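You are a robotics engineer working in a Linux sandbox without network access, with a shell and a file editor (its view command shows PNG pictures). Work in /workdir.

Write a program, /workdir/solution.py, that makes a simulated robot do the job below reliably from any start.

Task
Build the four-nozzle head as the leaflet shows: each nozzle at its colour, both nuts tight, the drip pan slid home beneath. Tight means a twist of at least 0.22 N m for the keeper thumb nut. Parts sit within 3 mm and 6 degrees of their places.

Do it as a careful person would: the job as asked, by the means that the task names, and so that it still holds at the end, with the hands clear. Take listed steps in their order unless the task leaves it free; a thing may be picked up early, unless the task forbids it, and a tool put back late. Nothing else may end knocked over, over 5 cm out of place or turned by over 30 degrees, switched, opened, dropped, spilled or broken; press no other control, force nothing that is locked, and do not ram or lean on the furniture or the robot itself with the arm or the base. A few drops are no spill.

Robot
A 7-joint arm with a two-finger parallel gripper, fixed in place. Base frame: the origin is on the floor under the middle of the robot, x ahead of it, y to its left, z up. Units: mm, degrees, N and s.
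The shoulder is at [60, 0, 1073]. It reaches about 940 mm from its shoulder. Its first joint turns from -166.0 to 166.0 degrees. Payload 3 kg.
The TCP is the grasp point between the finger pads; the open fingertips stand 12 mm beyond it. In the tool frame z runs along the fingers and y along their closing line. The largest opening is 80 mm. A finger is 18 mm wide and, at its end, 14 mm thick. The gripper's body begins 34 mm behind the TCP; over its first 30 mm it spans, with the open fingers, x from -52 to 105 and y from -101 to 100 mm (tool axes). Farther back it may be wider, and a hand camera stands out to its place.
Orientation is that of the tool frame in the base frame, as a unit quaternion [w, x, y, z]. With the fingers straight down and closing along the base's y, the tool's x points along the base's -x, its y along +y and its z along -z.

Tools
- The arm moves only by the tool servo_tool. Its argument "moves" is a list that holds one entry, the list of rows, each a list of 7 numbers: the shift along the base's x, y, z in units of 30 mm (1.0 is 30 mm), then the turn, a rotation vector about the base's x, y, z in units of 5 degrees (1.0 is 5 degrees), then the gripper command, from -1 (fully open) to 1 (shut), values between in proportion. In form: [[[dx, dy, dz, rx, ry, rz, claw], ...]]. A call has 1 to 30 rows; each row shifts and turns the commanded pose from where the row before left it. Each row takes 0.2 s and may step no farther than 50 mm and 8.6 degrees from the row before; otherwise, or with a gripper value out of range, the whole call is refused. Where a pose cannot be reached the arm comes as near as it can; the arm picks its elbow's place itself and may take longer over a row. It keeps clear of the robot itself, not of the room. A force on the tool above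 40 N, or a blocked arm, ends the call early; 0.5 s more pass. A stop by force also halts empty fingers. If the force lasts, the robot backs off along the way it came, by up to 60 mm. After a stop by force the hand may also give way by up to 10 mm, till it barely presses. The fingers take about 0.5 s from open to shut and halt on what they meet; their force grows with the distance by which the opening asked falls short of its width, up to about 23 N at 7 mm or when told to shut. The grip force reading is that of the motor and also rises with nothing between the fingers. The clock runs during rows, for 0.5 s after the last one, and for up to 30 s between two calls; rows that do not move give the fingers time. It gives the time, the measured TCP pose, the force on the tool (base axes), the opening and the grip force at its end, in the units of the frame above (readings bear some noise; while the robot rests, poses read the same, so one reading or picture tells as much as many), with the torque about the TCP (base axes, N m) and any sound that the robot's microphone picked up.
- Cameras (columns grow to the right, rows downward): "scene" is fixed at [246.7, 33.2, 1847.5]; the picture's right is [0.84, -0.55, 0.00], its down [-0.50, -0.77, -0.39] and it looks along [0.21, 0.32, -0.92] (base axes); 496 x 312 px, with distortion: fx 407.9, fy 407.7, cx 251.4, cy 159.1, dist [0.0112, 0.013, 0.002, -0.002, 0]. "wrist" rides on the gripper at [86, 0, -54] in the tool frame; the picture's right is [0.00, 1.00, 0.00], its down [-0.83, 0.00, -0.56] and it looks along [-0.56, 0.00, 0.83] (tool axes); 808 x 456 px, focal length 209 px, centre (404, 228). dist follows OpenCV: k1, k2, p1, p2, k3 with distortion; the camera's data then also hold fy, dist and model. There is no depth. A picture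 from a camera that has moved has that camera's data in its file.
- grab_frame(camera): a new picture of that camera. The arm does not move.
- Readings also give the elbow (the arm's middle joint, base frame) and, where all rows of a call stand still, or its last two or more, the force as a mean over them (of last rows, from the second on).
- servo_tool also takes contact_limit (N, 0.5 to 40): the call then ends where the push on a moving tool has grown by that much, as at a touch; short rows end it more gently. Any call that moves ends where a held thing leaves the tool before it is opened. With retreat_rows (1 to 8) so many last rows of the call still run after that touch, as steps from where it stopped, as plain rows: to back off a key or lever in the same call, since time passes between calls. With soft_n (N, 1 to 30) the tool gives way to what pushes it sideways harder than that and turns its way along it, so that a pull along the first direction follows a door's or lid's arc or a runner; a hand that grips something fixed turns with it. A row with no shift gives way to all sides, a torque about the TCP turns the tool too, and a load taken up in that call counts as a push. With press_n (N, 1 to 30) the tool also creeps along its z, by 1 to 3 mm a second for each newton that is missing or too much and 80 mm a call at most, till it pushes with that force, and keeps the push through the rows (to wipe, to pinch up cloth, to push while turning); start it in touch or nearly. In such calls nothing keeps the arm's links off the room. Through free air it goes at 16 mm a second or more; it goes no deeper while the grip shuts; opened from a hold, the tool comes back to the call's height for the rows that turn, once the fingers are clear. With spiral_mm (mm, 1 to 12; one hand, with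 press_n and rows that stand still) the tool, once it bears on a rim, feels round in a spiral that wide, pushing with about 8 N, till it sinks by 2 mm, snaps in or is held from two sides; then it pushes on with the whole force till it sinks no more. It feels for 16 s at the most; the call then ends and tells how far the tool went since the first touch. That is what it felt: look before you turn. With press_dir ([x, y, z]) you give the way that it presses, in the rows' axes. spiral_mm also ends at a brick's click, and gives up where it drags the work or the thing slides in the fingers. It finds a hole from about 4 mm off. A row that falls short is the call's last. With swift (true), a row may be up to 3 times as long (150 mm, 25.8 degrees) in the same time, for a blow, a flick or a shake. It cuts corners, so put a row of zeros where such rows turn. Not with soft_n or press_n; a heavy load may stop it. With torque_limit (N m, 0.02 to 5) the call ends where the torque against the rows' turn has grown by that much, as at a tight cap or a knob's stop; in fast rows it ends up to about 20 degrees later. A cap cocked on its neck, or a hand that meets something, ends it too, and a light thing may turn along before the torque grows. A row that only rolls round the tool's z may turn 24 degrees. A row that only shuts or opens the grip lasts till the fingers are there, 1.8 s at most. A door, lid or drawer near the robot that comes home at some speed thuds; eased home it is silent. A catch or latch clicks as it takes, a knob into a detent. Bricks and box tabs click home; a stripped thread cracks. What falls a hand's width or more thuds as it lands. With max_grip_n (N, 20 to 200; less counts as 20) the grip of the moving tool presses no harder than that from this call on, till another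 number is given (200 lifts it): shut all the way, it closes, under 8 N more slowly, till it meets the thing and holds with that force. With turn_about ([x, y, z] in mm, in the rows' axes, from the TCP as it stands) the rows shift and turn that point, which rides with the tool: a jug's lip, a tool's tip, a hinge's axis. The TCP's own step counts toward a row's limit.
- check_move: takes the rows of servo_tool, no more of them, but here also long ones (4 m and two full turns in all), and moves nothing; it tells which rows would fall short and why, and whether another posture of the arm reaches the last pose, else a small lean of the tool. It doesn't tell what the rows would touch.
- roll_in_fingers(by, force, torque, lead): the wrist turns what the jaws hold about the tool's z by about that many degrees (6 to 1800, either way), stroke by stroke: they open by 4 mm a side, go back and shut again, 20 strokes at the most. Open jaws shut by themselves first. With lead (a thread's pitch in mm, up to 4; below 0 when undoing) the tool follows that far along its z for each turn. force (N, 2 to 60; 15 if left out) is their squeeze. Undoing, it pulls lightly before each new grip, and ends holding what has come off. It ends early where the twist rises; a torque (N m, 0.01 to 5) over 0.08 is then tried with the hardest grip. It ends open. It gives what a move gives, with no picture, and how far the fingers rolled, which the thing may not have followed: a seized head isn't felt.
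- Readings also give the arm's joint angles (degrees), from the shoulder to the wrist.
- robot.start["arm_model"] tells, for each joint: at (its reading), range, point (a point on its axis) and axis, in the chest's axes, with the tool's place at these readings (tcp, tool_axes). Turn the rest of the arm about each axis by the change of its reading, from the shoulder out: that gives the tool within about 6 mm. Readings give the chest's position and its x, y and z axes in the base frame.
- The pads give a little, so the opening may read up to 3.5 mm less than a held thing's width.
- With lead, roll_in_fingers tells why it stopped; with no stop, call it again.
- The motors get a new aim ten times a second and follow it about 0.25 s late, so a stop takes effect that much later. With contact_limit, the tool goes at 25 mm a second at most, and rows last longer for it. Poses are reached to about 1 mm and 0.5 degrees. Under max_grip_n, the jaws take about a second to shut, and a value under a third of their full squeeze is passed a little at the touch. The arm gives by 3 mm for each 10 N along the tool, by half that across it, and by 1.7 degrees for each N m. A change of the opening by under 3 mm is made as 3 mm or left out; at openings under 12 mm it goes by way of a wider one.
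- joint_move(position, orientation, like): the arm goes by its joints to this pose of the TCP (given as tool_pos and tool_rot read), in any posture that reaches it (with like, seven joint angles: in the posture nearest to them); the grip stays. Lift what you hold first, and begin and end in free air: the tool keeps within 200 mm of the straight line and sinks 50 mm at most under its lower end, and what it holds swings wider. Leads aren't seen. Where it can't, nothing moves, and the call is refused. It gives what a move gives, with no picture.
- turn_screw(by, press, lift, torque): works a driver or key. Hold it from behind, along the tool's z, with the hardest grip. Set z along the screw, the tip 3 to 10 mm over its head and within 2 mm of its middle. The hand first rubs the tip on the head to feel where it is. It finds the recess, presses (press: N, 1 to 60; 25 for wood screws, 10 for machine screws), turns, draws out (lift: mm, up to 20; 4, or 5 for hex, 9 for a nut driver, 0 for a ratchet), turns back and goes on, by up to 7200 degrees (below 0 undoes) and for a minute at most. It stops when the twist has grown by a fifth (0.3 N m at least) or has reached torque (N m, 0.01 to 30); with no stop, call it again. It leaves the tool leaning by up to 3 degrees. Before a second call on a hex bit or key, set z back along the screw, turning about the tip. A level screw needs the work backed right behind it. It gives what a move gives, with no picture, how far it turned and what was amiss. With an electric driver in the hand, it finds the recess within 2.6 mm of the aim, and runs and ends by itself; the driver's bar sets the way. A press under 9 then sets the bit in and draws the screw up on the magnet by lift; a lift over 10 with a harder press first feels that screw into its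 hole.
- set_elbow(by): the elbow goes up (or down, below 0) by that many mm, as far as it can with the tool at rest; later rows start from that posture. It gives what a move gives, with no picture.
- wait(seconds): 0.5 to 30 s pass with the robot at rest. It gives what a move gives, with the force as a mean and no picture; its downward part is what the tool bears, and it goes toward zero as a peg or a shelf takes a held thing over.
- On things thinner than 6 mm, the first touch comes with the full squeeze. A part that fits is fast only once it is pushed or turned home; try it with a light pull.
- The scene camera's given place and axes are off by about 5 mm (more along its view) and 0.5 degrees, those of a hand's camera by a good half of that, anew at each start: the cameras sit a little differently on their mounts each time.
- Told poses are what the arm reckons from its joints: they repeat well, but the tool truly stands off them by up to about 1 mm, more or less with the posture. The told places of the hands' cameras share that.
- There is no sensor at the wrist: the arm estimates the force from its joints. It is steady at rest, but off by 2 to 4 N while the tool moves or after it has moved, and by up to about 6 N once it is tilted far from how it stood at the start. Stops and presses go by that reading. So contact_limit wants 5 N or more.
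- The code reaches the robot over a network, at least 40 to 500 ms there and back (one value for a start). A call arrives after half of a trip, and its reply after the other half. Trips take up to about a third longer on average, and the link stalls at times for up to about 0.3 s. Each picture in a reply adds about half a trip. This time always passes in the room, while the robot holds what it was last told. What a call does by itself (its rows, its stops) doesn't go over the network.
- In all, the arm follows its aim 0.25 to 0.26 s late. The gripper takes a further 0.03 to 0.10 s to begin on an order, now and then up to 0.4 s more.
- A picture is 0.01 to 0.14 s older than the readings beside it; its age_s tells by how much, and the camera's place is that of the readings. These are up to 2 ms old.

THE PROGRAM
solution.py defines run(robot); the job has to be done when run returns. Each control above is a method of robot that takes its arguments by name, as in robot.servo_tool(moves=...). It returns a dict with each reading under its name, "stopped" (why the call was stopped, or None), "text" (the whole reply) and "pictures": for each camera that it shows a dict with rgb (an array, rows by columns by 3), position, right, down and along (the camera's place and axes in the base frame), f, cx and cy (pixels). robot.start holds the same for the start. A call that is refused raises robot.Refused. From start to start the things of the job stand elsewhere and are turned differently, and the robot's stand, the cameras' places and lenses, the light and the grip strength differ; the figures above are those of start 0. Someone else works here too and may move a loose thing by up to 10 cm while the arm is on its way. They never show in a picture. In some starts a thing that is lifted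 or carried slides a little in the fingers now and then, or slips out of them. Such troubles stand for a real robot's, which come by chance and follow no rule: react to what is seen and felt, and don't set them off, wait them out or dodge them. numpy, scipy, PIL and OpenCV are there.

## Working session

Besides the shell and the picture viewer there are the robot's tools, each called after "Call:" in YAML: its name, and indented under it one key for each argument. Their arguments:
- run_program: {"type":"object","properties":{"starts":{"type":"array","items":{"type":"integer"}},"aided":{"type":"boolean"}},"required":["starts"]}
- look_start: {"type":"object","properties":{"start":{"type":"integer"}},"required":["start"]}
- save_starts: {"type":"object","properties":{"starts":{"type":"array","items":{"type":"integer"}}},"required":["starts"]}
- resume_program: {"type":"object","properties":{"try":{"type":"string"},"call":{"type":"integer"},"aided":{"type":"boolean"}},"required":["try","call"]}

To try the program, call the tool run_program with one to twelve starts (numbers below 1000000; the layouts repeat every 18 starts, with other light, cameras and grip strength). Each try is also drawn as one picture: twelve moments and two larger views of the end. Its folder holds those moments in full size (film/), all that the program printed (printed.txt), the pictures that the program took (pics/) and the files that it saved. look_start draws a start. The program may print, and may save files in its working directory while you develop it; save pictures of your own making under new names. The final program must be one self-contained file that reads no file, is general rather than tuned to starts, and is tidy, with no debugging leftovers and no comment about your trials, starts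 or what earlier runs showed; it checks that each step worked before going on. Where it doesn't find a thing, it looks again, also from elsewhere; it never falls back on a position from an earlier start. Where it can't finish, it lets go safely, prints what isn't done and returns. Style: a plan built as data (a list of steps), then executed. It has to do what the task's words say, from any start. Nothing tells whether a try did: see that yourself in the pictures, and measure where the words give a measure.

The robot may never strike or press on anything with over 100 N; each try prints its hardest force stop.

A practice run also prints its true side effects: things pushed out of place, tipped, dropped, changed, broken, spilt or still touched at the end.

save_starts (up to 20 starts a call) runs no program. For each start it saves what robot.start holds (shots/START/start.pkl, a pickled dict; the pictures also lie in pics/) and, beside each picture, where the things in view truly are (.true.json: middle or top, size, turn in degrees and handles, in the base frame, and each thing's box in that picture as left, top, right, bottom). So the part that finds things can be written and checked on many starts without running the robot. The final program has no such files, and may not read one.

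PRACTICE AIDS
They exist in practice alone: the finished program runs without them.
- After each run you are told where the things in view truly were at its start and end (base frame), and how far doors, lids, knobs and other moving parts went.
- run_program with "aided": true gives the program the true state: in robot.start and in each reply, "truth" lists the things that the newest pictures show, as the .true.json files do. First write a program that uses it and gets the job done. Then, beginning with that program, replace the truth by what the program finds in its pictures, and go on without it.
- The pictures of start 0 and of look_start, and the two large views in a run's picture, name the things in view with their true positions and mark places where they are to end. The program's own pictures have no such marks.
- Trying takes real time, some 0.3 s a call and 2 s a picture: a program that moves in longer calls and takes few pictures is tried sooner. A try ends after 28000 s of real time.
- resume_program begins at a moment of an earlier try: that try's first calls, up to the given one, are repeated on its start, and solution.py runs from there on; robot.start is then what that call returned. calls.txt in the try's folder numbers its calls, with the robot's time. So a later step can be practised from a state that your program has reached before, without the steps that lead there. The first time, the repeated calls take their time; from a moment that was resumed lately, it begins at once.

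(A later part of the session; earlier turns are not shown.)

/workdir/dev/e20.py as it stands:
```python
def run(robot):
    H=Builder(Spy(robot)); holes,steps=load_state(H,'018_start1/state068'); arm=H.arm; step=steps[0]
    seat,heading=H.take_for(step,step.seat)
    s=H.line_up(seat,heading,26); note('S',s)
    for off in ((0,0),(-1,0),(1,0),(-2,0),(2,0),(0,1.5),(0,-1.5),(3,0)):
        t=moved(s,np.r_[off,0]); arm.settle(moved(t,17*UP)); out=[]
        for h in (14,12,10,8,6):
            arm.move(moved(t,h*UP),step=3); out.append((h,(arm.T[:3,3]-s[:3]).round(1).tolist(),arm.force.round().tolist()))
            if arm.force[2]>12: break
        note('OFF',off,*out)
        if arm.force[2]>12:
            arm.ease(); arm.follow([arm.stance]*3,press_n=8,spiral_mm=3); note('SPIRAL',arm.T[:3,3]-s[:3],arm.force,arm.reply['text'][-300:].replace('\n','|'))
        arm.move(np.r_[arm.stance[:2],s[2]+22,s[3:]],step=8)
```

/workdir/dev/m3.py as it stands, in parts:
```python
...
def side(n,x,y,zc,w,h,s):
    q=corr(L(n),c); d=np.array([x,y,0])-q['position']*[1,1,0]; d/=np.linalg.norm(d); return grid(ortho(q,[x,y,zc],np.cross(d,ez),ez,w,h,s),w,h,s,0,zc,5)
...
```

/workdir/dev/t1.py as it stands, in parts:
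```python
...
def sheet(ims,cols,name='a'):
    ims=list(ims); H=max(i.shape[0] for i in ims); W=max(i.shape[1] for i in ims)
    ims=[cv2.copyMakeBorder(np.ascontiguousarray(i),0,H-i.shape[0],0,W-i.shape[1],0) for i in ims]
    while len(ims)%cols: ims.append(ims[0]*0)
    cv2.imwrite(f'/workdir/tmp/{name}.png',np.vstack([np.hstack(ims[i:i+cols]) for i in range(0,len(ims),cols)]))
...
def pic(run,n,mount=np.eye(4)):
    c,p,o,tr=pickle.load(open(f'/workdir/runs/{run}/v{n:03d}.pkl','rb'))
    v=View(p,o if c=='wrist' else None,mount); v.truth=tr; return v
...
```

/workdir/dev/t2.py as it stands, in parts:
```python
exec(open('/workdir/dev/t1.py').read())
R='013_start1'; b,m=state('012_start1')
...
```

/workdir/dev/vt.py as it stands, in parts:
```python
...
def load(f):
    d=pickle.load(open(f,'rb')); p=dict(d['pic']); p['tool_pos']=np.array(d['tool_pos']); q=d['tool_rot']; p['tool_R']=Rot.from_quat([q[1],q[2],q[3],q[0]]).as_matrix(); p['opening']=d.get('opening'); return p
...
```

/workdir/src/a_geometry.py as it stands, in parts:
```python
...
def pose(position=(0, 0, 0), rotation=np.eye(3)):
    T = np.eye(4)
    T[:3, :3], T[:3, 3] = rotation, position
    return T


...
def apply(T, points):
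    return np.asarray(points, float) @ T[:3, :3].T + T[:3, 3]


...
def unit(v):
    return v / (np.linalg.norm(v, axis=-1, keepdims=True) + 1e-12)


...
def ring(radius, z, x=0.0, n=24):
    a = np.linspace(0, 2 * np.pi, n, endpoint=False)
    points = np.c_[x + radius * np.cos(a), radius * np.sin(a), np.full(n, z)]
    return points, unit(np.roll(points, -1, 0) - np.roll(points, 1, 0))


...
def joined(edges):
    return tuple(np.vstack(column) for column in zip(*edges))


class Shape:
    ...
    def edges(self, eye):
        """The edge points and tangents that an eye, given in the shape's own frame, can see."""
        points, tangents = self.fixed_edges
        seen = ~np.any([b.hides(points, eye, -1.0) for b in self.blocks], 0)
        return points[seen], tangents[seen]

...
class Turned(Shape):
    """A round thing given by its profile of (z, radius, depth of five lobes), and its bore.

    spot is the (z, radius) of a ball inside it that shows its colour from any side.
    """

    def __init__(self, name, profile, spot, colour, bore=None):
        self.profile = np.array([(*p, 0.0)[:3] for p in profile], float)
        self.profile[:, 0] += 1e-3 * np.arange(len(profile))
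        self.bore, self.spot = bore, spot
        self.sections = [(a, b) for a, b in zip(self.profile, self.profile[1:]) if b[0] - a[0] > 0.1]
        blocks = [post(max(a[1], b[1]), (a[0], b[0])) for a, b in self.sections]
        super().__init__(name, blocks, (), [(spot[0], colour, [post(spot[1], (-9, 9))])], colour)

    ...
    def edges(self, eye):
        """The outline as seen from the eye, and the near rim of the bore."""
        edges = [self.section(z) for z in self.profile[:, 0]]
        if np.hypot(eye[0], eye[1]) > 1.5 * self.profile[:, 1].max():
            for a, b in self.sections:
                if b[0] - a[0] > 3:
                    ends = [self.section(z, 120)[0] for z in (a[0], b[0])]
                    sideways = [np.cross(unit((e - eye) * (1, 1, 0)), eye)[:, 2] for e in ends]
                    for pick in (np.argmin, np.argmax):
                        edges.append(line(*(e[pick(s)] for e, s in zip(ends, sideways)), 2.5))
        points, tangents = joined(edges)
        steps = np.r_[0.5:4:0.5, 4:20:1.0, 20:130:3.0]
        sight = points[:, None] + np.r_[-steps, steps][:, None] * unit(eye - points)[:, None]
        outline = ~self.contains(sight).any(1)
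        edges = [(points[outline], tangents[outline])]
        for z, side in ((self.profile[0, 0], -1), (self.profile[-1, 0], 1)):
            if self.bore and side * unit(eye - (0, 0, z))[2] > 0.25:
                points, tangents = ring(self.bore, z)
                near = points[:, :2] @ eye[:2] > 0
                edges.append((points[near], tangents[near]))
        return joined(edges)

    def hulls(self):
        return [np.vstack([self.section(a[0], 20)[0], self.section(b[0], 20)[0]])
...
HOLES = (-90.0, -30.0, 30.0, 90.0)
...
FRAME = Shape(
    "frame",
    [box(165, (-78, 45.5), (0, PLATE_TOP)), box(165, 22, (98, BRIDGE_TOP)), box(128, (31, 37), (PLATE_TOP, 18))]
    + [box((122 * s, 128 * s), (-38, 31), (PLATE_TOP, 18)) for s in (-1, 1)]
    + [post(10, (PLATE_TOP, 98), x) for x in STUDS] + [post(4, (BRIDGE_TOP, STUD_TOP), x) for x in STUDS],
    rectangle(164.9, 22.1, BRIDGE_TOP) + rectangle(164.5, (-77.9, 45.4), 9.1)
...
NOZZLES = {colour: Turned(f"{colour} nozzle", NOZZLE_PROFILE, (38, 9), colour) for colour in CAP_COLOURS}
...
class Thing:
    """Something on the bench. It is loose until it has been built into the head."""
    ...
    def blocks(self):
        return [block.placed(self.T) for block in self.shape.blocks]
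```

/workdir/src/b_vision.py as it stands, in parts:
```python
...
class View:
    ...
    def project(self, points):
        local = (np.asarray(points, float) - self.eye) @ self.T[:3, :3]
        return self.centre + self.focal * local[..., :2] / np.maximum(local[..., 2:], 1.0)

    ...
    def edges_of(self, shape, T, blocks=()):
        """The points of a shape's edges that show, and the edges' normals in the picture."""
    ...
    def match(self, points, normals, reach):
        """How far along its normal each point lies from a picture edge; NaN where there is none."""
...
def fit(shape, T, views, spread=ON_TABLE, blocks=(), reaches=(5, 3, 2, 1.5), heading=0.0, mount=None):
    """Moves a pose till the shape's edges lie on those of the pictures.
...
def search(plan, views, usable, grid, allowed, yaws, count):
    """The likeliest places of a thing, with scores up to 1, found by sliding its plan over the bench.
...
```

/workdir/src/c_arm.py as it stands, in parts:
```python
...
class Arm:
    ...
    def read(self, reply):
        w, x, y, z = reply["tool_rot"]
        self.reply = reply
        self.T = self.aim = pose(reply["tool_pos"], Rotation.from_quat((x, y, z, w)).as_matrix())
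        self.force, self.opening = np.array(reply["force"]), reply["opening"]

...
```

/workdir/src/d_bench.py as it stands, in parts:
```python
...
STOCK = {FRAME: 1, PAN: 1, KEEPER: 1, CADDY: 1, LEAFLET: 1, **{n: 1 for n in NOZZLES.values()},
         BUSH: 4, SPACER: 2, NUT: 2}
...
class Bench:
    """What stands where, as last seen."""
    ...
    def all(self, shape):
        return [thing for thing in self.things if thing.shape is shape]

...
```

Call:
run_program:
  starts: [0,2,3,6,7,15]
  aided: true

```text
start 0: the program ran to its end; ended at 511 s after 364 calls; force stops 0; side effects: nh spacer is still touched; picture: runs/020_start0/film.png
truly, at the start (base frame, mm): drip pan middle [602.0, 200.0, 751.0], turned 40.0 degrees; guide bush middle [658.0, 88.0, 752.0], turned -140.0 degrees; yellow trial nozzle middle [305.0, 759.0, 812.0], turned -65.0 degrees; guide bush middle [366.0, 363.0, 752.0], turned 90.0 degrees; red trial nozzle middle [263.0, 850.0, 812.0], turned -65.0 degrees; guide bush middle [429.0, 262.0, 752.0], turned -101.0 degrees; green trial nozzle middle [326.0, 714.0, 812.0], turned -65.0 degrees; guide bush middle [575.0, 457.0, 752.0], turned -26.0 degrees; blue trial nozzle middle [284.0, 805.0, 812.0], turned -65.0 degrees; keeper bar middle [169.0, 498.0, 745.0], turned -60.0 degrees; orange spacer middle [747.0, 300.0, 748.0], turned -65.0 degrees; orange spacer middle [810.0, 128.0, 748.0], turned -105.0 degrees; keeper thumb nut middle [798.0, 268.0, 752.0], turned -14.0 degrees; keeper thumb nut middle [849.0, 163.0, 752.0], turned -136.0 degrees
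truly, at the end (base frame, mm): drip pan middle [454.0, 455.0, 761.0], turned -45.0 degrees; guide bush middle [529.0, 403.0, 848.0], turned -92.0 degrees; yellow trial nozzle middle [403.0, 531.0, 852.0], turned -77.0 degrees; guide bush middle [403.0, 531.0, 848.0], turned 84.0 degrees; red trial nozzle middle [445.0, 488.0, 852.0], turned -100.0 degrees; guide bush middle [488.0, 445.0, 848.0], turned -102.0 degrees; green trial nozzle middle [488.0, 445.0, 852.0], turned -90.0 degrees; guide bush middle [445.0, 488.0, 848.0], turned 149.0 degrees; blue trial nozzle middle [529.0, 403.0, 852.0], turned -94.0 degrees; keeper bar middle [169.0, 498.0, 745.0], turned -60.0 degrees; orange spacer middle [223.0, 366.0, 1057.0], turned -12.0 degrees; orange spacer middle [810.0, 128.0, 748.0], turned -105.0 degrees; keeper thumb nut middle [798.0, 268.0, 752.0], turned -14.0 degrees; keeper thumb nut middle [849.0, 163.0, 752.0], turned -136.0 degrees
Done: slide the drip pan home
Done: seat guide bush 1
Done: seat guide bush 2
Done: seat guide bush 3
Done: seat guide bush 4
Done: put the green nozzle in at its mark
Done: put the yellow nozzle in at its mark
Trouble: the blue nozzle is not where it was
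Trouble: the blue nozzle is not where it was
Trouble: the blue nozzle is not where it was
Trouble: the blue nozzle is not where it was
Done: put the blue nozzle in at its mark
Trouble: the red nozzle is not where it was
Trouble: the red nozzle is not where it was
Trouble: the red nozzle is not where it was
Trouble: the red nozzle is not where it was
Trouble: the red nozzle is not where it was
Trouble: the red nozzle is not where it was
Trouble: the red nozzle is not where it was
Done: put the red nozzle in at its mark
Trouble: the spacer can't be made out in the fingers
Trouble: the spacer can't be made out in the fingers
Trouble: the spacer can't be made out in the fingers
Trouble: the spacer can't be made out in the fingers
Trouble: the spacer can't be made out in the fingers
Trouble: the spacer can't be made out in the fingers
Trouble: the spacer can't be made out in the fingers
Trouble: the spacer can't be made out in the fingers
Stopped: the spacer can't be made out in the fingers
Not done: put spacer 1 on its stud; put spacer 2 on its stud; lay the keeper bar over the nozzles; screw thumb nut 1 tight; screw thumb nut 2 tight
Trouble in clearing away: the spacer can't be made out in the fingers

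start 2: the program ran to its end; ended at 743 s after 319 calls; force stops 0; side effects: none; picture: runs/020_start2/film.png
truly, at the start (base frame, mm): drip pan middle [477.0, 85.0, 751.0], turned -38.0 degrees; guide bush middle [507.0, 445.0, 752.0], turned -62.0 degrees; yellow trial nozzle middle [133.0, 567.0, 812.0], turned -48.0 degrees; guide bush middle [736.0, 381.0, 752.0], turned 117.0 degrees; red trial nozzle middle [67.0, 642.0, 812.0], turned -48.0 degrees; guide bush middle [696.0, -34.0, 752.0], turned 56.0 degrees; green trial nozzle middle [166.0, 530.0, 812.0], turned -48.0 degrees; guide bush middle [847.0, 131.0, 752.0], turned -153.0 degrees; blue trial nozzle middle [100.0, 604.0, 812.0], turned -48.0 degrees; keeper bar middle [110.0, 733.0, 745.0], turned 134.0 degrees; orange spacer middle [626.0, 191.0, 748.0], turned 66.0 degrees; orange spacer middle [576.0, 235.0, 748.0], turned 154.0 degrees; keeper thumb nut middle [604.0, 124.0, 752.0], turned -35.0 degrees; keeper thumb nut middle [761.0, 290.0, 752.0], turned 137.0 degrees; nozzle caddy middle [116.0, 586.0, 780.0], turned -48.0 degrees
truly, at the end (base frame, mm): drip pan middle [384.0, 384.0, 761.0], turned -45.0 degrees; guide bush middle [332.0, 459.0, 848.0], turned 147.0 degrees; yellow trial nozzle middle [332.0, 459.0, 852.0], turned -71.0 degrees; guide bush middle [375.0, 417.0, 848.0], turned 161.0 degrees; red trial nozzle middle [375.0, 417.0, 852.0], turned -92.0 degrees; guide bush middle [459.0, 333.0, 848.0], turned 103.0 degrees; green trial nozzle middle [417.0, 376.0, 852.0], turned -82.0 degrees; guide bush middle [417.0, 376.0, 848.0], turned -120.0 degrees; blue trial nozzle middle [459.0, 333.0, 852.0], turned -89.0 degrees; keeper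 bar middle [395.0, 396.0, 870.0], turned 135.0 degrees; keeper thumb nut middle [293.0, 499.0, 887.0], turned -25.0 degrees; keeper thumb nut middle [498.0, 294.0, 887.0], turned 118.0 degrees
Done: slide the drip pan home
Done: seat guide bush 1
Done: seat guide bush 2
Done: seat guide bush 3
Done: seat guide bush 4
Done: put the green nozzle in at its mark
Done: put the yellow nozzle in at its mark
Trouble: the part slipped out of the fingers
Done: put the blue nozzle in at its mark
Done: put the red nozzle in at its mark
Done: put spacer 1 on its stud
Done: put spacer 2 on its stud
Done: lay the keeper bar over the nozzles
Done: screw thumb nut 1 tight
Done: screw thumb nut 2 tight

start 3: the program ran to its end; ended at 853 s after 289 calls; force stops 0; side effects: none; picture: runs/020_start3/film.png
truly, at the start (base frame, mm): drip pan middle [570.0, 24.0, 751.0], turned -36.0 degrees; guide bush middle [338.0, 182.0, 752.0], turned -102.0 degrees; yellow trial nozzle middle [178.0, 584.0, 812.0], turned -41.0 degrees; guide bush middle [348.0, 264.0, 752.0], turned -54.0 degrees; red trial nozzle middle [103.0, 650.0, 812.0], turned -41.0 degrees; guide bush middle [472.0, 194.0, 752.0], turned -32.0 degrees; green trial nozzle middle [215.0, 551.0, 812.0], turned -41.0 degrees; guide bush middle [573.0, 240.0, 752.0], turned 53.0 degrees; blue trial nozzle middle [140.0, 617.0, 812.0], turned -41.0 degrees; keeper bar middle [163.0, 399.0, 745.0], turned 115.0 degrees; orange spacer middle [468.0, 501.0, 748.0], turned -103.0 degrees; orange spacer middle [292.0, 225.0, 748.0], turned 58.0 degrees; keeper thumb nut middle [651.0, 296.0, 752.0], turned -66.0 degrees; keeper thumb nut middle [664.0, 96.0, 752.0], turned -157.0 degrees
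truly, at the end (base frame, mm): drip pan middle [383.0, 385.0, 761.0], turned -45.0 degrees; guide bush middle [374.0, 418.0, 848.0], turned -90.0 degrees; yellow trial nozzle middle [332.0, 460.0, 852.0], turned -66.0 degrees; guide bush middle [332.0, 460.0, 848.0], turned -56.0 degrees; red trial nozzle middle [373.0, 418.0, 852.0], turned -83.0 degrees; guide bush middle [417.0, 376.0, 848.0], turned -28.0 degrees; green trial nozzle middle [417.0, 376.0, 852.0], turned -71.0 degrees; guide bush middle [459.0, 333.0, 848.0], turned -17.0 degrees; blue trial nozzle middle [459.0, 333.0, 852.0], turned -79.0 degrees; keeper bar middle [396.0, 395.0, 870.0], turned 135.0 degrees; keeper thumb nut middle [293.0, 499.0, 887.0], turned -70.0 degrees; keeper thumb nut middle [498.0, 294.0, 887.0], turned -147.0 degrees
Done: slide the drip pan home
Done: seat guide bush 1
Done: seat guide bush 2
Done: seat guide bush 3
Done: seat guide bush 4
Done: put the green nozzle in at its mark
Done: put the yellow nozzle in at its mark
Done: put the blue nozzle in at its mark
Done: put the red nozzle in at its mark
Done: put spacer 1 on its stud
Done: put spacer 2 on its stud
Done: lay the keeper bar over the nozzles
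Done: screw thumb nut 1 tight
Done: screw thumb nut 2 tight

start 6: the program ran to its end; ended at 922 s after 401 calls; force stops 0; side effects: none; picture: runs/020_start6/film.png
truly, at the start (base frame, mm): drip pan middle [682.0, 88.0, 751.0], turned 140.0 degrees; guide bush middle [441.0, 283.0, 752.0], turned 9.0 degrees; yellow trial nozzle middle [221.0, 657.0, 812.0], turned -68.0 degrees; guide bush middle [822.0, 150.0, 752.0], turned 109.0 degrees; red trial nozzle middle [184.0, 750.0, 812.0], turned -68.0 degrees; guide bush middle [661.0, 408.0, 752.0], turned 150.0 degrees; green trial nozzle middle [240.0, 611.0, 812.0], turned -68.0 degrees; guide bush middle [731.0, 256.0, 752.0], turned -174.0 degrees; blue trial nozzle middle [203.0, 704.0, 812.0], turned -68.0 degrees; keeper bar middle [194.0, 484.0, 745.0], turned -56.0 degrees; orange spacer middle [423.0, 624.0, 748.0], turned -66.0 degrees; orange spacer middle [510.0, 218.0, 748.0], turned 70.0 degrees; keeper thumb nut middle [840.0, 351.0, 752.0], turned 178.0 degrees; keeper thumb nut middle [889.0, 254.0, 752.0], turned -125.0 degrees
truly, at the end (base frame, mm): drip pan middle [455.0, 454.0, 761.0], turned -45.0 degrees; guide bush middle [445.0, 487.0, 848.0], turned 17.0 degrees; yellow trial nozzle middle [403.0, 529.0, 852.0], turned -84.0 degrees; guide bush middle [530.0, 403.0, 848.0], turned 145.0 degrees; red trial nozzle middle [446.0, 487.0, 852.0], turned -104.0 degrees; guide bush middle [403.0, 530.0, 848.0], turned 131.0 degrees; green trial nozzle middle [487.0, 445.0, 852.0], turned -96.0 degrees; guide bush middle [487.0, 445.0, 848.0], turned -149.0 degrees; blue trial nozzle middle [529.0, 403.0, 852.0], turned -103.0 degrees; keeper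 bar middle [466.0, 467.0, 870.0], turned -45.0 degrees; orange spacer middle [365.0, 570.0, 858.0], turned 57.0 degrees; orange spacer middle [569.0, 365.0, 858.0], turned -116.0 degrees; keeper thumb nut middle [364.0, 569.0, 887.0], turned -134.0 degrees; keeper thumb nut middle [569.0, 364.0, 887.0], turned -77.0 degrees
Done: slide the drip pan home
Trouble: something on the bench has been moved
Done: seat guide bush 1
Done: seat guide bush 2
Done: seat guide bush 3
Done: seat guide bush 4
Done: put the green nozzle in at its mark
Done: put the yellow nozzle in at its mark
Done: put the blue nozzle in at its mark
Done: put the red nozzle in at its mark
Done: put spacer 1 on its stud
Trouble: the part slipped out of the fingers
Done: put spacer 2 on its stud
Done: lay the keeper bar over the nozzles
Done: screw thumb nut 1 tight
Done: screw thumb nut 2 tight

start 7: the program ran to its end; ended at 374 s after 277 calls; force stops 0; side effects: none; picture: runs/020_start7/film.png
truly, at the start (base frame, mm): drip pan middle [504.0, -310.0, 751.0], turned -81.0 degrees; guide bush middle [795.0, -368.0, 752.0], turned 149.0 degrees; yellow trial nozzle middle [541.0, 304.0, 812.0], turned -111.0 degrees; guide bush middle [480.0, 98.0, 752.0], turned -18.0 degrees; red trial nozzle middle [576.0, 397.0, 812.0], turned -111.0 degrees; guide bush middle [678.0, -248.0, 752.0], turned 157.0 degrees; green trial nozzle middle [523.0, 257.0, 812.0], turned -111.0 degrees; guide bush middle [779.0, -52.0, 752.0], turned 80.0 degrees; blue trial nozzle middle [558.0, 351.0, 812.0], turned -111.0 degrees; keeper bar middle [749.0, 541.0, 745.0], turned 177.0 degrees; orange spacer middle [525.0, -34.0, 748.0], turned 46.0 degrees; orange spacer middle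 [531.0, 61.0, 748.0], turned -126.0 degrees; keeper thumb nut middle [807.0, -281.0, 752.0], turned 6.0 degrees; keeper thumb nut middle [696.0, -387.0, 752.0], turned 16.0 degrees; nozzle caddy middle [549.0, 327.0, 780.0], turned -111.0 degrees
truly, at the end (base frame, mm): drip pan middle [643.0, 49.0, 761.0], turned -90.0 degrees; guide bush middle [660.0, -40.0, 848.0], turned -174.0 degrees; yellow trial nozzle middle [659.0, 140.0, 852.0], turned -128.0 degrees; guide bush middle [660.0, 140.0, 848.0], turned -30.0 degrees; red trial nozzle middle [660.0, 80.0, 852.0], turned -149.0 degrees; guide bush middle [660.0, 20.0, 848.0], turned 179.0 degrees; green trial nozzle middle [659.0, 20.0, 852.0], turned -140.0 degrees; guide bush middle [660.0, 79.0, 848.0], turned -68.0 degrees; blue trial nozzle middle [659.0, -40.0, 852.0], turned -146.0 degrees; keeper bar middle [749.0, 541.0, 745.0], turned 177.0 degrees; orange spacer middle [659.0, 195.0, 858.0], turned 99.0 degrees; orange spacer middle [660.0, -95.0, 858.0], turned -87.0 degrees; keeper thumb nut middle [807.0, -281.0, 752.0], turned 6.0 degrees; keeper thumb nut middle [696.0, -387.0, 752.0], turned 16.0 degrees
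Done: slide the drip pan home
Done: seat guide bush 1
Done: seat guide bush 2
Done: seat guide bush 3
Done: seat guide bush 4
Done: put the green nozzle in at its mark
Done: put the yellow nozzle in at its mark
Done: put the blue nozzle in at its mark
Done: put the red nozzle in at its mark
Trouble: the spacer is not where it was
Done: put spacer 1 on its stud
Done: put spacer 2 on its stud
Trouble: the keeper bar lies where the fingers can't take it
Trouble: the keeper bar lies where the fingers can't take it
Trouble: the keeper bar lies where the fingers can't take it
Trouble: the keeper bar lies where the fingers can't take it
Trouble: the keeper bar lies where the fingers can't take it
Trouble: the keeper bar lies where the fingers can't take it
Trouble: the keeper bar lies where the fingers can't take it
Trouble: the keeper bar lies where the fingers can't take it
Stopped: the keeper bar lies where the fingers can't take it
Not done: lay the keeper bar over the nozzles; screw thumb nut 1 tight; screw thumb nut 2 tight

start 15: the program ran to its end; ended at 617 s after 651 calls; force stops 0; side effects: none; picture: runs/020_start15/film.png
truly, at the start (base frame, mm): drip pan middle [102.0, -361.0, 751.0], turned -131.0 degrees; guide bush middle [355.0, -198.0, 752.0], turned 144.0 degrees; yellow trial nozzle middle [687.0, -100.0, 812.0], turned -158.0 degrees; guide bush middle [284.0, -480.0, 752.0], turned 70.0 degrees; red trial nozzle middle [780.0, -62.0, 812.0], turned -158.0 degrees; guide bush middle [458.0, -540.0, 752.0], turned -112.0 degrees; green trial nozzle middle [641.0, -119.0, 812.0], turned -158.0 degrees; guide bush middle [334.0, -687.0, 752.0], turned 129.0 degrees; blue trial nozzle middle [734.0, -81.0, 812.0],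 turned -158.0 degrees; keeper bar middle [576.0, 45.0, 745.0], turned 33.0 degrees; orange spacer middle [92.0, -614.0, 748.0], turned 26.0 degrees; orange spacer middle [229.0, -391.0, 748.0], turned -55.0 degrees; keeper thumb nut middle [381.0, -642.0, 752.0], turned 179.0 degrees; keeper thumb nut middle [278.0, -571.0, 752.0], turned 134.0 degrees; nozzle caddy middle [711.0, -90.0, 780.0], turned -158.0 degrees
truly, at the end (base frame, mm): drip pan middle [80.0, -442.0, 751.0], turned -177.0 degrees; guide bush middle [355.0, -198.0, 752.0], turned 144.0 degrees; yellow trial nozzle middle [687.0, -100.0, 812.0], turned -158.0 degrees; guide bush middle [284.0, -480.0, 752.0], turned 70.0 degrees; red trial nozzle middle [780.0, -62.0, 812.0], turned -158.0 degrees; guide bush middle [458.0, -540.0, 752.0], turned -112.0 degrees; green trial nozzle middle [641.0, -119.0, 812.0], turned -158.0 degrees; guide bush middle [334.0, -687.0, 752.0], turned 129.0 degrees; blue trial nozzle middle [734.0, -81.0, 812.0], turned -158.0 degrees; keeper bar middle [576.0, 45.0, 745.0], turned 33.0 degrees; orange spacer middle [92.0, -614.0, 748.0], turned 26.0 degrees; orange spacer middle [229.0, -391.0, 748.0], turned -55.0 degrees; keeper thumb nut middle [381.0, -642.0, 752.0], turned 179.0 degrees; keeper thumb nut middle [278.0, -571.0, 752.0], turned 134.0 degrees
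Trouble: the drip pan lies where the fingers can't take it
Trouble: the drip pan lies where the fingers can't take it
Trouble: the drip pan lies where the fingers can't take it
Trouble: the drip pan lies where the fingers can't take it
Trouble: the drip pan lies where the fingers can't take it
Trouble: the drip pan lies where the fingers can't take it
Trouble: the drip pan lies where the fingers can't take it
Trouble: the drip pan lies where the fingers can't take it
Stopped: the drip pan lies where the fingers can't take it
Not done: slide the drip pan home; seat guide bush 1; seat guide bush 2; seat guide bush 3; seat guide bush 4; put the green nozzle in at its mark; put the yellow nozzle in at its mark; put the blue nozzle in at its mark; put the red nozzle in at its mark; put spacer 1 on its stud; put spacer 2 on its stud; lay the keeper bar over the nozzles; screw thumb nut 1 tight; screw thumb nut 2 tight
```

```bash
cd /workdir; cat > dev/lg.sh <<'E'
# lg.sh run from to : compact log between two patterns, without robot calls
awk "/$2/,/${3:-NEVER}/" runs/$1/log.txt | grep -v -E "^  #|^advance|^found" | sed 's/  */ /g; s/\[ /[/g; s/ \]/]/g; s/lean 0.00//' | cut -c1-${4:-130}
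E
sh dev/lg.sh 020_start15 '^frame' TROUBLE | head -40; echo; sh dev/lg.sh 020_start0 'STEP put the blue' 'STEP put the red' | head -14; sh dev/lg.sh 020_start0 'STEP put spacer 1' 'TROUBLE' | head; echo; sh dev/lg.sh 020_start7 'STEP put spacer 1' 'STEP put spacer 2' | head -12; echo;  sh dev/lg.sh 020_start6 'STEP seat guide bush 1' 'STEP seat guide bush 2' | head -12
```

```text
frame [431.61 -290.15 740.35] yaw -135.17  0.95 [2.58 -3.35 -2.31]
frame [431.61 -290.15 740.35] yaw -135.17 
drip pan [116. -372.42 740.06] yaw -131.33 
keeper bar [577.13 45.05 739.98] yaw 32.80 
caddy [711.98 -90.9 740.01] yaw 22.23 
leaflet [653.01 -341.56 740.79] yaw -133.52 
red nozzle [781.41 -62.53 820.01] yaw 22.23 
yellow nozzle [688.84 -100.36 820.01] yaw 22.23 
green nozzle [642.56 -119.28 820.01] yaw 22.23 
blue nozzle [735.12 -81.44 820.01] yaw 22.23 
guide bush [332.71 -687.71 740.04] yaw 0.99 
guide bush [283.58 -480.19 740.04] yaw 0.32 
guide bush [458.17 -540.96 740.04] yaw 0.21 
guide bush [354.97 -198.14 740.07] yaw 0.22 
spacer [228.75 -390.52 740.13] yaw 2.15 
spacer [90.8 -614.15 739.96] yaw 1.36 
thumb nut [277.08 -571.01 739.96] yaw -24.13 
thumb nut [380.38 -642.69 739.95] yaw 14.80 
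marks ['yellow', 'red', 'green', 'blue'] [-0.23 1.44 -1.21 0.1 1.18 0.6 0.7 -0.7]
STEP slide the drip pan home
 checkpoint 20 cpu 18.91
carry drip pan True -inf None None
carry drip pan False 21.11 [84.47 -344.68 754.06 -41.33 0.] -87.46
refit drip pan [116.37 -373.93 740.11] yaw -131.56  0.83 95 by [0.36 -1.51 0.05]
refit drip pan [115.92 -373.04 740.95] yaw -131.42  0.79 183 by [-0.44 0.89 0.84]
gripped 11.60 [-40.81 -0.5 13.63] [-0.55 -0.22 -0.3]
hold [-41.37 0.05 13.52] [-40.81 0. 13.63] 0.92 0.75 0.75 89 slide 1.14
carry drip pan True -inf None None
carry drip pan False 21.99 [79.22 -416.49 754. -87.73 0.] -87.46
refit drip pan [81.41 -457.92 740.17] yaw -177.96  0.83 95 by [0.53 0.54 0.17]
refit drip pan [81.56 -457.11 740.92] yaw -177.87  0.75 183 by [0.15 0.81 0.74]
gripped 11.60 [-41.94 0.24 13.87] [-0.04 -0.33 -0.59]
hold [-42.9 0.06 13.25] [-41.94 0. 13.87] 0.90 0.78 0.78 89 slide 1.62
carry drip pan True -inf None None
carry drip pan False 21.99 [78.94 -416.75 754. -87.73 0.] -87.46
refit drip pan [81.08 -458.46 740.27] yaw -177.99  0.81 95 by [0.48 0.26 0.27]
refit drip pan [81.39 -457.73 740.9] yaw -177.90  0.78 182 by [0.31 0.73 0.63]
gripped 11.60 [-41.65 -0.59 13.54] [-0.61 -0.14 -0.36]
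hold [-42.65 0.13 13.4] [-41.65 0. 13.54] 0.75 0.64 0.64 89 slide 1.29
carry drip pan True -inf None None

STEP put the blue nozzle in at its mark
 checkpoint 149 cpu 25.67
carry blue nozzle True 19.65 [284.59 802.91 864.8 74.37 15.] 44.88
refit blue nozzle [283.14 803.41 819.86] yaw 114.31  0.46 122 by [-1.59 0. -0.02]
refit blue nozzle [283.37 803.61 819.31] yaw 114.31  0.39 272 by [0.23 0.21 -0.55]
TROUBLE the blue nozzle is not where it was
carry blue nozzle True 19.65 [284.59 802.91 864.8 74.37 15.] 44.88
refit blue nozzle [283.35 801.16 819.79] yaw 114.31  0.38 125 by [-1.38 -2.24 -0.09]
TROUBLE the blue nozzle is not where it was
carry blue nozzle True 19.65 [284.59 802.91 864.8 74.37 15.] 44.88
refit blue nozzle [282.65 801.83 819.73] yaw 114.31  0.39 126 by [-2.08 -1.57 -0.15]
TROUBLE the blue nozzle is not where it was
carry blue nozzle True 19.65 [284.59 802.91 864.8 74.37 15.] 44.88
refit blue nozzle [283.77 803.06 819.82] yaw 114.31  0.36 123 by [-0.96 -0.34 -0.06]
STEP put spacer 1 on its stud
 checkpoint 323 cpu 42.89
carry spacer True 23.23 [745.37 298.61 753.94 23.54 0.] 104.88
refit spacer [745.93 299.43 739.77] yaw 0.39  0.90 68 by [0.56 0.83 -0.17]
refit spacer [746.99 299.73 738.33] yaw 0.39  0.91 136 by [1.07 0.3 -1.43]
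gripped 21.30 [-2. -4.28 14.37] [0.69 1.34 0.31]
hold [-2.93 0.12 15.41] [-2. 0. 14.36] 0.38 1.00 1.00 41 slide 1.12
near [0.21 -0.19 -0.14] 0.87 77
short 29.54 [-2.36 5.27 29.54]
spiral 25.14 [-0.76 4.47 25.14]

STEP put spacer 1 on its stud
 checkpoint 190 cpu 24.63
carry spacer True 23.25 [530.98 61.65 754.11 7.46 0.] 59.97
refit spacer [529.79 60.13 740.11] yaw 0.78  0.22 68 by [-1.19 -1.52 -0.]
TROUBLE the spacer is not where it was
fallen spacer 0.98 [531.1 53.89 751.21] yaw 119.60 lean 90.00 0.86 193 [1.86 1.86 1.85 1.84 1.84 1.85 1.44 1.44]
carry spacer True -inf None None
carry spacer True 23.25 [524.32 -33.98 754.11 -4.19 0.] 59.97
refit spacer [524.07 -33.92 739.97] yaw -0.51  0.96 68 by [-0.25 0.07 -0.14]
refit spacer [524.24 -34.02 739.84] yaw -0.51  0.92 136 by [0.17 -0.11 -0.13]
gripped 21.00 [-0.22 0.26 14.79] [0.07 0.13 -0.23]
hold [-1.86 0.15 15.89] [-0.22 0. 14.79] 0.23 1.00 1.00 41 slide 1.56

STEP seat guide bush 1
 checkpoint 61 cpu 17.41
carry guide bush True 25.76 [441.16 282.56 767.64 36.55 0.] 45.02
gone guide bush [661.32 408.37 739.99] yaw 0.75  0.56
TROUBLE something on the bench has been moved
fallen guide bush 0.81 [661.22 408.37 740.18] yaw 24.11  0.82 188 [1.76 1.76 1.76 1.17 1.14 1.14 1.18 1.1]
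carry guide bush True 25.16 [661.22 408.37 767.68 64.19 0.] 45.02
refit guide bush [661.39 408.53 740.18] yaw 24.11  0.91 69 by [0.18 0.16 0.]
refit guide bush [661.21 408.45 740.5] yaw 24.11  0.82 144 by [-0.18 -0.08 0.32]
gripped 32.70 [0.48 0.9 27.36] [-0.34 0.03 -0.36]
hold [-0.43 0.14 27.65] [0.48 0. 27.36] -1.11 0.75 0.75 55 slide 0.74
near [0.74 0.61 0.3] 0.92 261
```

```bash
cd /workdir; L=runs/020_start0/log.txt; grep -h -o "stopped in row.*" runs/020*/log.txt | sed 's/row [0-9]*/row N/' | sort | uniq -c | cut -c1-420; grep -c "out of reach" runs/020*/log.txt; grep -E "^(gripped|short)" $L | cut -c1-70 | paste -sd' ' | sed 's/  */ /g'; awk '/STEP put spacer 1/,/TROUBLE/' $L | cut -c1-150 | sed 's/  */ /g' | head -24; awk '/STEP put the blue/,/TROUBLE/' $L | grep picture
```

```text
      7 stopped in row N: it sank and bears again, or is held from two sides; the commanded pose is now the measured one
      4 stopped in row N: the force on the tool changed by as much as was asked; the commanded pose now lies on the row's line, as far along as the tool got
      2 stopped in row N: the held thing left the tool; the commanded pose is now the measured one
runs/020_start0/log.txt:0
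runs/020_start15/log.txt:0
runs/020_start2/log.txt:0
runs/020_start3/log.txt:0
runs/020_start6/log.txt:0
runs/020_start7/log.txt:0
gripped 11.80 [-39.72 0.31 23.68] [ 0.1 0.05 -0.16] short 0.39 [ 0.37 -0.01 0.39] gripped 33.10 [-0.96 -0.31 28.33] [ 0.02 0.31 -0.3 ] short -0.39 [-0.45 0.07 -0.39] gripped 33.10 [ 5.61 -0.44 29.31] [ 0.11 0.07 -0.49] short 12.45 [ 0.08 0.02 12.45] gripped 33.10 [-0.32 0.39 28.1 ] [-0.01 -0.16 0.12] short 0.30 [-0.06 0.03 0.3 ] gripped 33.10 [-1.08 0.15 29.05] [ 0.28 0.29 -0.08] short -0.43 [ 0.55 -0.17 -0.43] gripped 18.60 [-1.5 -0.28 44.17] [ 0.01 0.15 -0.08] short 0.96 [ 0.04 -0.57 0.96] gripped 18.60 [ 4.35 -0.74 45.13] [ 0.29 0.03 -0.05] short 0.76 [-0.55 0.13 0.76] gripped 18.60 [10.69 -0.91 45.33] [ 0.42 0.15 -0.09] short 0.20 [-0.52 0.51 0.2 ] gripped 18.60 [23.83 -3.33 38.73] [ 0.59 -0.21 -0.41] short 1.08 [-0.81 4.2 1.08] gripped 21.30 [-2. -4.28 14.37] [0.69 1.34 0.31] short 29.54 [-2.36 5.27 29.54]
STEP put spacer 1 on its stud
 checkpoint 323 cpu 42.89
carry spacer True 23.23 [745.37 298.61 753.94 23.54 0. ] 104.88
 #324 13r t 462.10 [743.5, 302.9, 795.5] F [-1.0, 0.4, -1.1] o 51.70 0.00 j [-32 71 34 56 -15]
 #325 picture wrist
refit spacer [745.93 299.43 739.77] yaw 0.39 lean 0.00 0.90 68 by [ 0.56 0.83 -0.17]
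 #326 3r t 463.40 [743.8, 303.8, 761.6] F [0.6, 0.7, 0.9] o 37.60 0.00 j [-30 69 35 54 -15]
 #327 1r t 464.20 [743.5, 303.2, 752.8] F [0.1, 1.2, 0.8] o 37.60 0.00 j [-30 68 35 54 -15]
 #328 picture wrist
refit spacer [746.99 299.73 738.33] yaw 0.39 lean 0.00 0.91 136 by [ 1.07 0.3 -1.43]
 #329 1r t 465.20 [744.1, 304.2, 753.0] F [0.1, 0.9, 1.2] o 21.30 22.90 j [-30 68 35 54 -15]
gripped 21.30 [-2. -4.28 14.37] [0.69 1.34 0.31]
 #330 2r t 466.20 [743.7, 304.2, 788.4] F [-0.5, 0.6, -2.6] o 21.30 23.10 j [-31 70 33 56 -15]
 #331 16r t 470.50 [361.6, 571.7, 908.8] F [1.5, 0.6, -0.3] o 21.30 22.40 j [-19 105 13 48 -51]
 #332 picture wrist
hold [-2.93 0.12 15.41] [-2. 0. 14.36] 0.38 1.00 1.00 41 slide 1.12
near [ 0.21 -0.19 -0.14] 0.87 77
 #333 2r t 471.60 [362.0, 571.4, 899.3] F [-0.6, 1.5, 1.1] o 21.30 22.30 j [-19 105 13 47 -51]
 #334 5r {'contact_limit': 12} t 473.00 [361.8, 572.2, 892.1] F [0.1, 0.1, -1.0] o 20.90 23.00 j [-18 105 13 46 -51] stopped in row 3: the force on
short 29.54 [-2.36 5.27 29.54]
 #335 3r {'press_n': 8, 'spiral_mm': 3, 'press_dir': [0, 0, -1]} t 478.30 [363.4, 571.4, 887.7] F [-0.6, 0.8, -1.0] o 20.90 22.90 j [-18 105 13 46 
spiral 25.14 [-0.76 4.47 25.14]
 #336 3r {'press_n': 8, 'spiral_mm': 4, 'press_dir': [0, 0, -1]} t 482.60 [363.3, 571.3, 887.7] F [0.1, 0.5, -0.3] o 20.90 22.20 j [-17 106 13 44 -
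spiral 25.14 [-0.86 4.37 25.14]
  #151 picture wrist
  #154 picture wrist
```

```bash
cd /workdir; cat >> dev/t1.py <<'E'
def state(run,n=None):
    fs=sorted(glob.glob(f'/workdir/runs/{run}/state*.pkl'))
    f=fs[0] if n is None else [x for x in fs if int(x[-7:-4])<=n][-1]
    th,mount,grid,inland=pickle.load(open(f,'rb'))[:4]
    names={s.name:s for s in STOCK}; b=Bench(); b.grid,b.inland=grid,inland
    b.things=[Thing(names[k],T,l) for k,T,l in th]
    return b,mount
def marked(v,shape,T,blocks=(),half=60,sc=4,at=None):
    """overlay with matched edge points green, unmatched red"""
    im=cv2.resize(np.clip(v.image[:,:,::-1]*1.3,0,255).astype(np.uint8),None,fx=sc,fy=sc,interpolation=cv2.INTER_CUBIC)
    X,n=v.edges_of(shape,T,blocks); e=v.match(X,n,1.5)
    for (u,w),x in zip((v.project(X)+.5)*sc-.5,e): cv2.circle(im,(int(round(u)),int(round(w))),1,(0,255,0) if abs(x)<0.7 else (0,0,255),-1)
    u,w=((v.project(apply(T,shape.middle) if at is None else at)+.5)*sc).astype(int); h=half*sc
    im=cv2.copyMakeBorder(im,h,h,h,h,0); u=np.clip(u,0,v.size[1]*sc); w=np.clip(w,0,v.size[0]*sc)
    return np.ascontiguousarray(im[w:w+2*h,u:u+2*h][::-1,::-1])
E
cat > tmp/q.py <<'E'
exec(open('dev/t1.py').read())
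b,m=state('020_start0',149); p=b.all(NOZZLES['blue'])[0]
vs=[pic('020_start0',n,m) for n in (151,154)]
r=fit(p.shape,p.T,vs,(5,5,1,0,0,0),b.blocks(p)); print(r.support)
ims=[marked(v,p.shape,r.T,b.blocks(p),70,3,apply(r.T,(0,0,15))) for v in vs]
import re
L=open('runs/020_start0/log.txt').read(); L=L[L.index('STEP put the blue'):]; n=int(re.search(r'#(\d+) picture wrist\nhold',L).group(1))
v=pic('020_start0',n,m); F=b.all(FRAME)[0]
r=fit(p.shape,F.T@pose((90,0,204)),[v],(3,3,3,3,3,0)); print(r.support); ims.append(marked(v,p.shape,r.T,(),70,3))
sheet(ims,3)
E
python tmp/q.py
```

```text
0.42083333333333334
0.567741935483871
```

View /workdir/tmp/a.png

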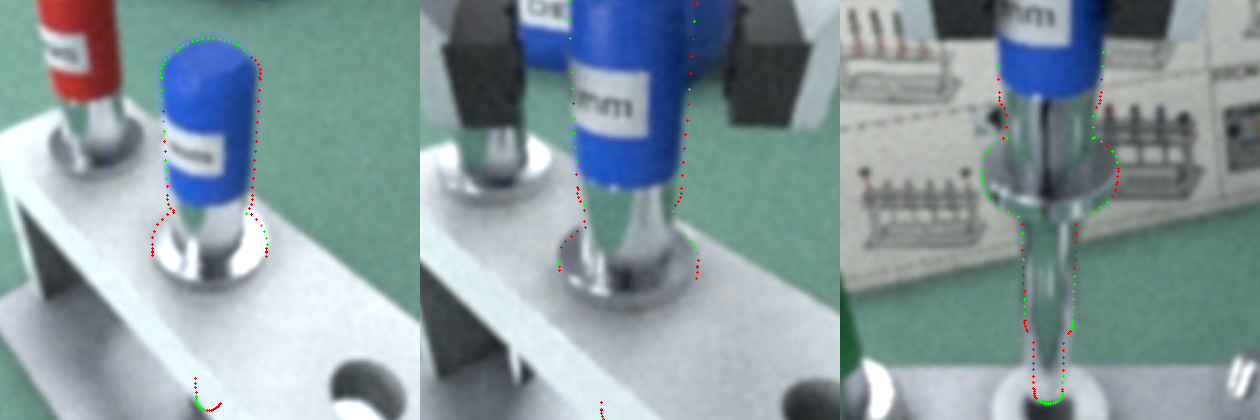

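```bash
cd /workdir; python - <<'E'
p='src/a_geometry.py'; s=open(p).read()
s=s.replace('''    spot is the (z, radius) of a ball inside it that shows its colour from any side.
''','''    spot is the (z, radius) of a ball inside it that shows its colour, seam those of a colour's border.
''')
s=s.replace("colour, bore=None):","colour, bore=None, seam=None):").replace("self.bore, self.spot = bore, spot","self.spot, self.bore, self.seam = spot, bore, seam")
a=s.index("        for z, side in ((self.profile[0, 0], -1)"); b=s.index("        return joined(edges)\n\n    def hulls")
s=s[:a]+'''        rims = [(z, self.bore) for z, side in ((self.profile[0, 0], -1), (self.profile[-1, 0], 1))
                if self.bore and side * unit(eye - (0, 0, z))[2] > 0.25]
        for z, radius in rims + [self.seam] * bool(self.seam):
            points, tangents = ring(radius, z)
            near = points[:, :2] @ eye[:2] > radius ** 2
            edges.append((points[near], tangents[near]))
'''+s[b:]
s=s.replace('"""The outline as seen from the eye, and the near rim of the bore."""','"""The outline as seen from the eye, and the near halves of the bore\'s rim and of the seam."""')
open(p,'w').write(s)
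E
cat > tmp/q.py <<'E'
exec(open('dev/t1.py').read())
import re
from multiprocessing import Pool
cv2.setNumThreads(1)
TIP=dict(yellow=2,red=3,green=4,blue=5); X=dict(zip(('yellow','red','green','blue'),HOLES))
def make(p,c):
    tip=TIP[c]+p[0]
    return Turned('n',[(p[11],tip),(p[1],tip),(p[2],p[3]),(0,p[3]),(0,p[4]),(p[5],p[4]),(p[5],p[6]),(p[7],p[6]),(p[7],p[8]),(p[9],p[8]),(p[12],p[10])],(38,9),c,seam=(p[7],p[8]))
p=np.array([0.5,-52,-44,6,14,4,8.3,21.5,9.3,53,7,-72,56.])
sets=[]
for run in ('018_start1','020_start2','020_start3','020_start6','020_start7'):
    L=open(f'runs/{run}/log.txt').read()
    for c in X:
        S=L[L.index(f'STEP put the {c}'):]; S=S[:S.index('STEP',5)]
        if 'TROUBLE' in S: continue
        ns=[int(n) for n in re.findall(r'#(\d+) picture wrist',S)]
        b,m=state(run,ns[0]); F=b.all(FRAME)[0]; t=b.all(NOZZLES[c])[0]
        vs=[pic(run,n,m) for n in ns[:3]]
        sets.append([c,vs[:2],t.T,b.blocks(t),(3,3,0.3,0.5,0.5,0)]); sets.append([c,vs[2:],F.T@pose((X[c],0,204)),[],(2,2,1,1,1,0)])
for e in sets: e[2]=fit(make(p,e[0]),e[2],e[1],e[4],e[3]).T
def one(a):
    q,i=a; e=sets[i]; sh=make(q,e[0]); r=fit(sh,e[2],e[1],e[4],e[3],reaches=(2,1.5)); tot=[]
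    for v in e[1]:
        pts,n=v.edges_of(sh,r.T,e[3]); x=v.match(pts,n,1.5); x=np.where(np.isfinite(x),x,2); tot.append(np.mean(np.minimum(x**2,1.2)))
    return np.mean(tot),r.support,r.T[2,3]
pool=Pool(os.cpu_count())
def cost(q): return np.array(pool.map(one,[(q,i) for i in range(len(sets))]))
c=cost(p); print(os.cpu_count(),c.mean(0))
scale=np.array([1,6,6,.5,.5,1,.5,1,.5,2,1,1,1]); t0=time.time()
for step in (1,1,0.5,0.5,0.25):
    for i in range(len(p)):
        for d in (step,-step):
            q=p.copy(); q[i]+=d*scale[i]
            if q[1]>=q[2] or q[9]>=q[12] or time.time()-t0>480: continue
            cq=cost(q)
            if cq[:,0].mean()<c[:,0].mean()-1e-3: p,c=q,cq; break
    print(p,c.mean(0),flush=True)
print(c[::2,1],c[1::2,1],c[::2,2])
E
python tmp/q.py
```

```text
2 [  0.45   0.64 881.99]
[  0.5 -58.  -50.    6.   14.    5.    8.8  22.5   9.3  53.    6.  -72.   56. ] [  0.39   0.69 882.21]
[  0.5 -64.  -50.    6.   14.    5.    8.8  23.5   9.3  53.    6.  -72.   56. ] [  0.33   0.75 882.2 ]
[  0.5  -64.   -47.     6.25  14.     4.5    8.8   24.     9.3   53.     6.5  -72.5   56.  ] [  0.28   0.79 882.13]
[  0.5  -64.   -47.     6.25  14.     4.5    8.8   24.     9.3   53.     6.5  -73.    56.  ] [  0.28   0.79 882.14]
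[  0.5  -64.   -47.     6.25  14.     4.75   8.8   24.     9.3   53.     6.5  -73.    56.  ] [  0.28   0.79 882.14]
[0.89 0.8  0.84 0.85 0.74 0.74 0.75 0.78 0.81 0.8  0.8  0.84 0.9  0.85 0.79 0.77 0.79 0.82 0.57] [0.77 0.78 0.83 0.78 0.78 0.83 0.81 0.81 0.81 0.79 0.75 0.83 0.79 0.8  0.76 0.82 0.74 0.76 0.68] [820.53 820.35 820.46 820.51 819.79 819.69 819.8  820.02 819.93 820.   820.21 820.5  820.47 820.47 820.36 819.72 819.77 819.74 820.04]
```

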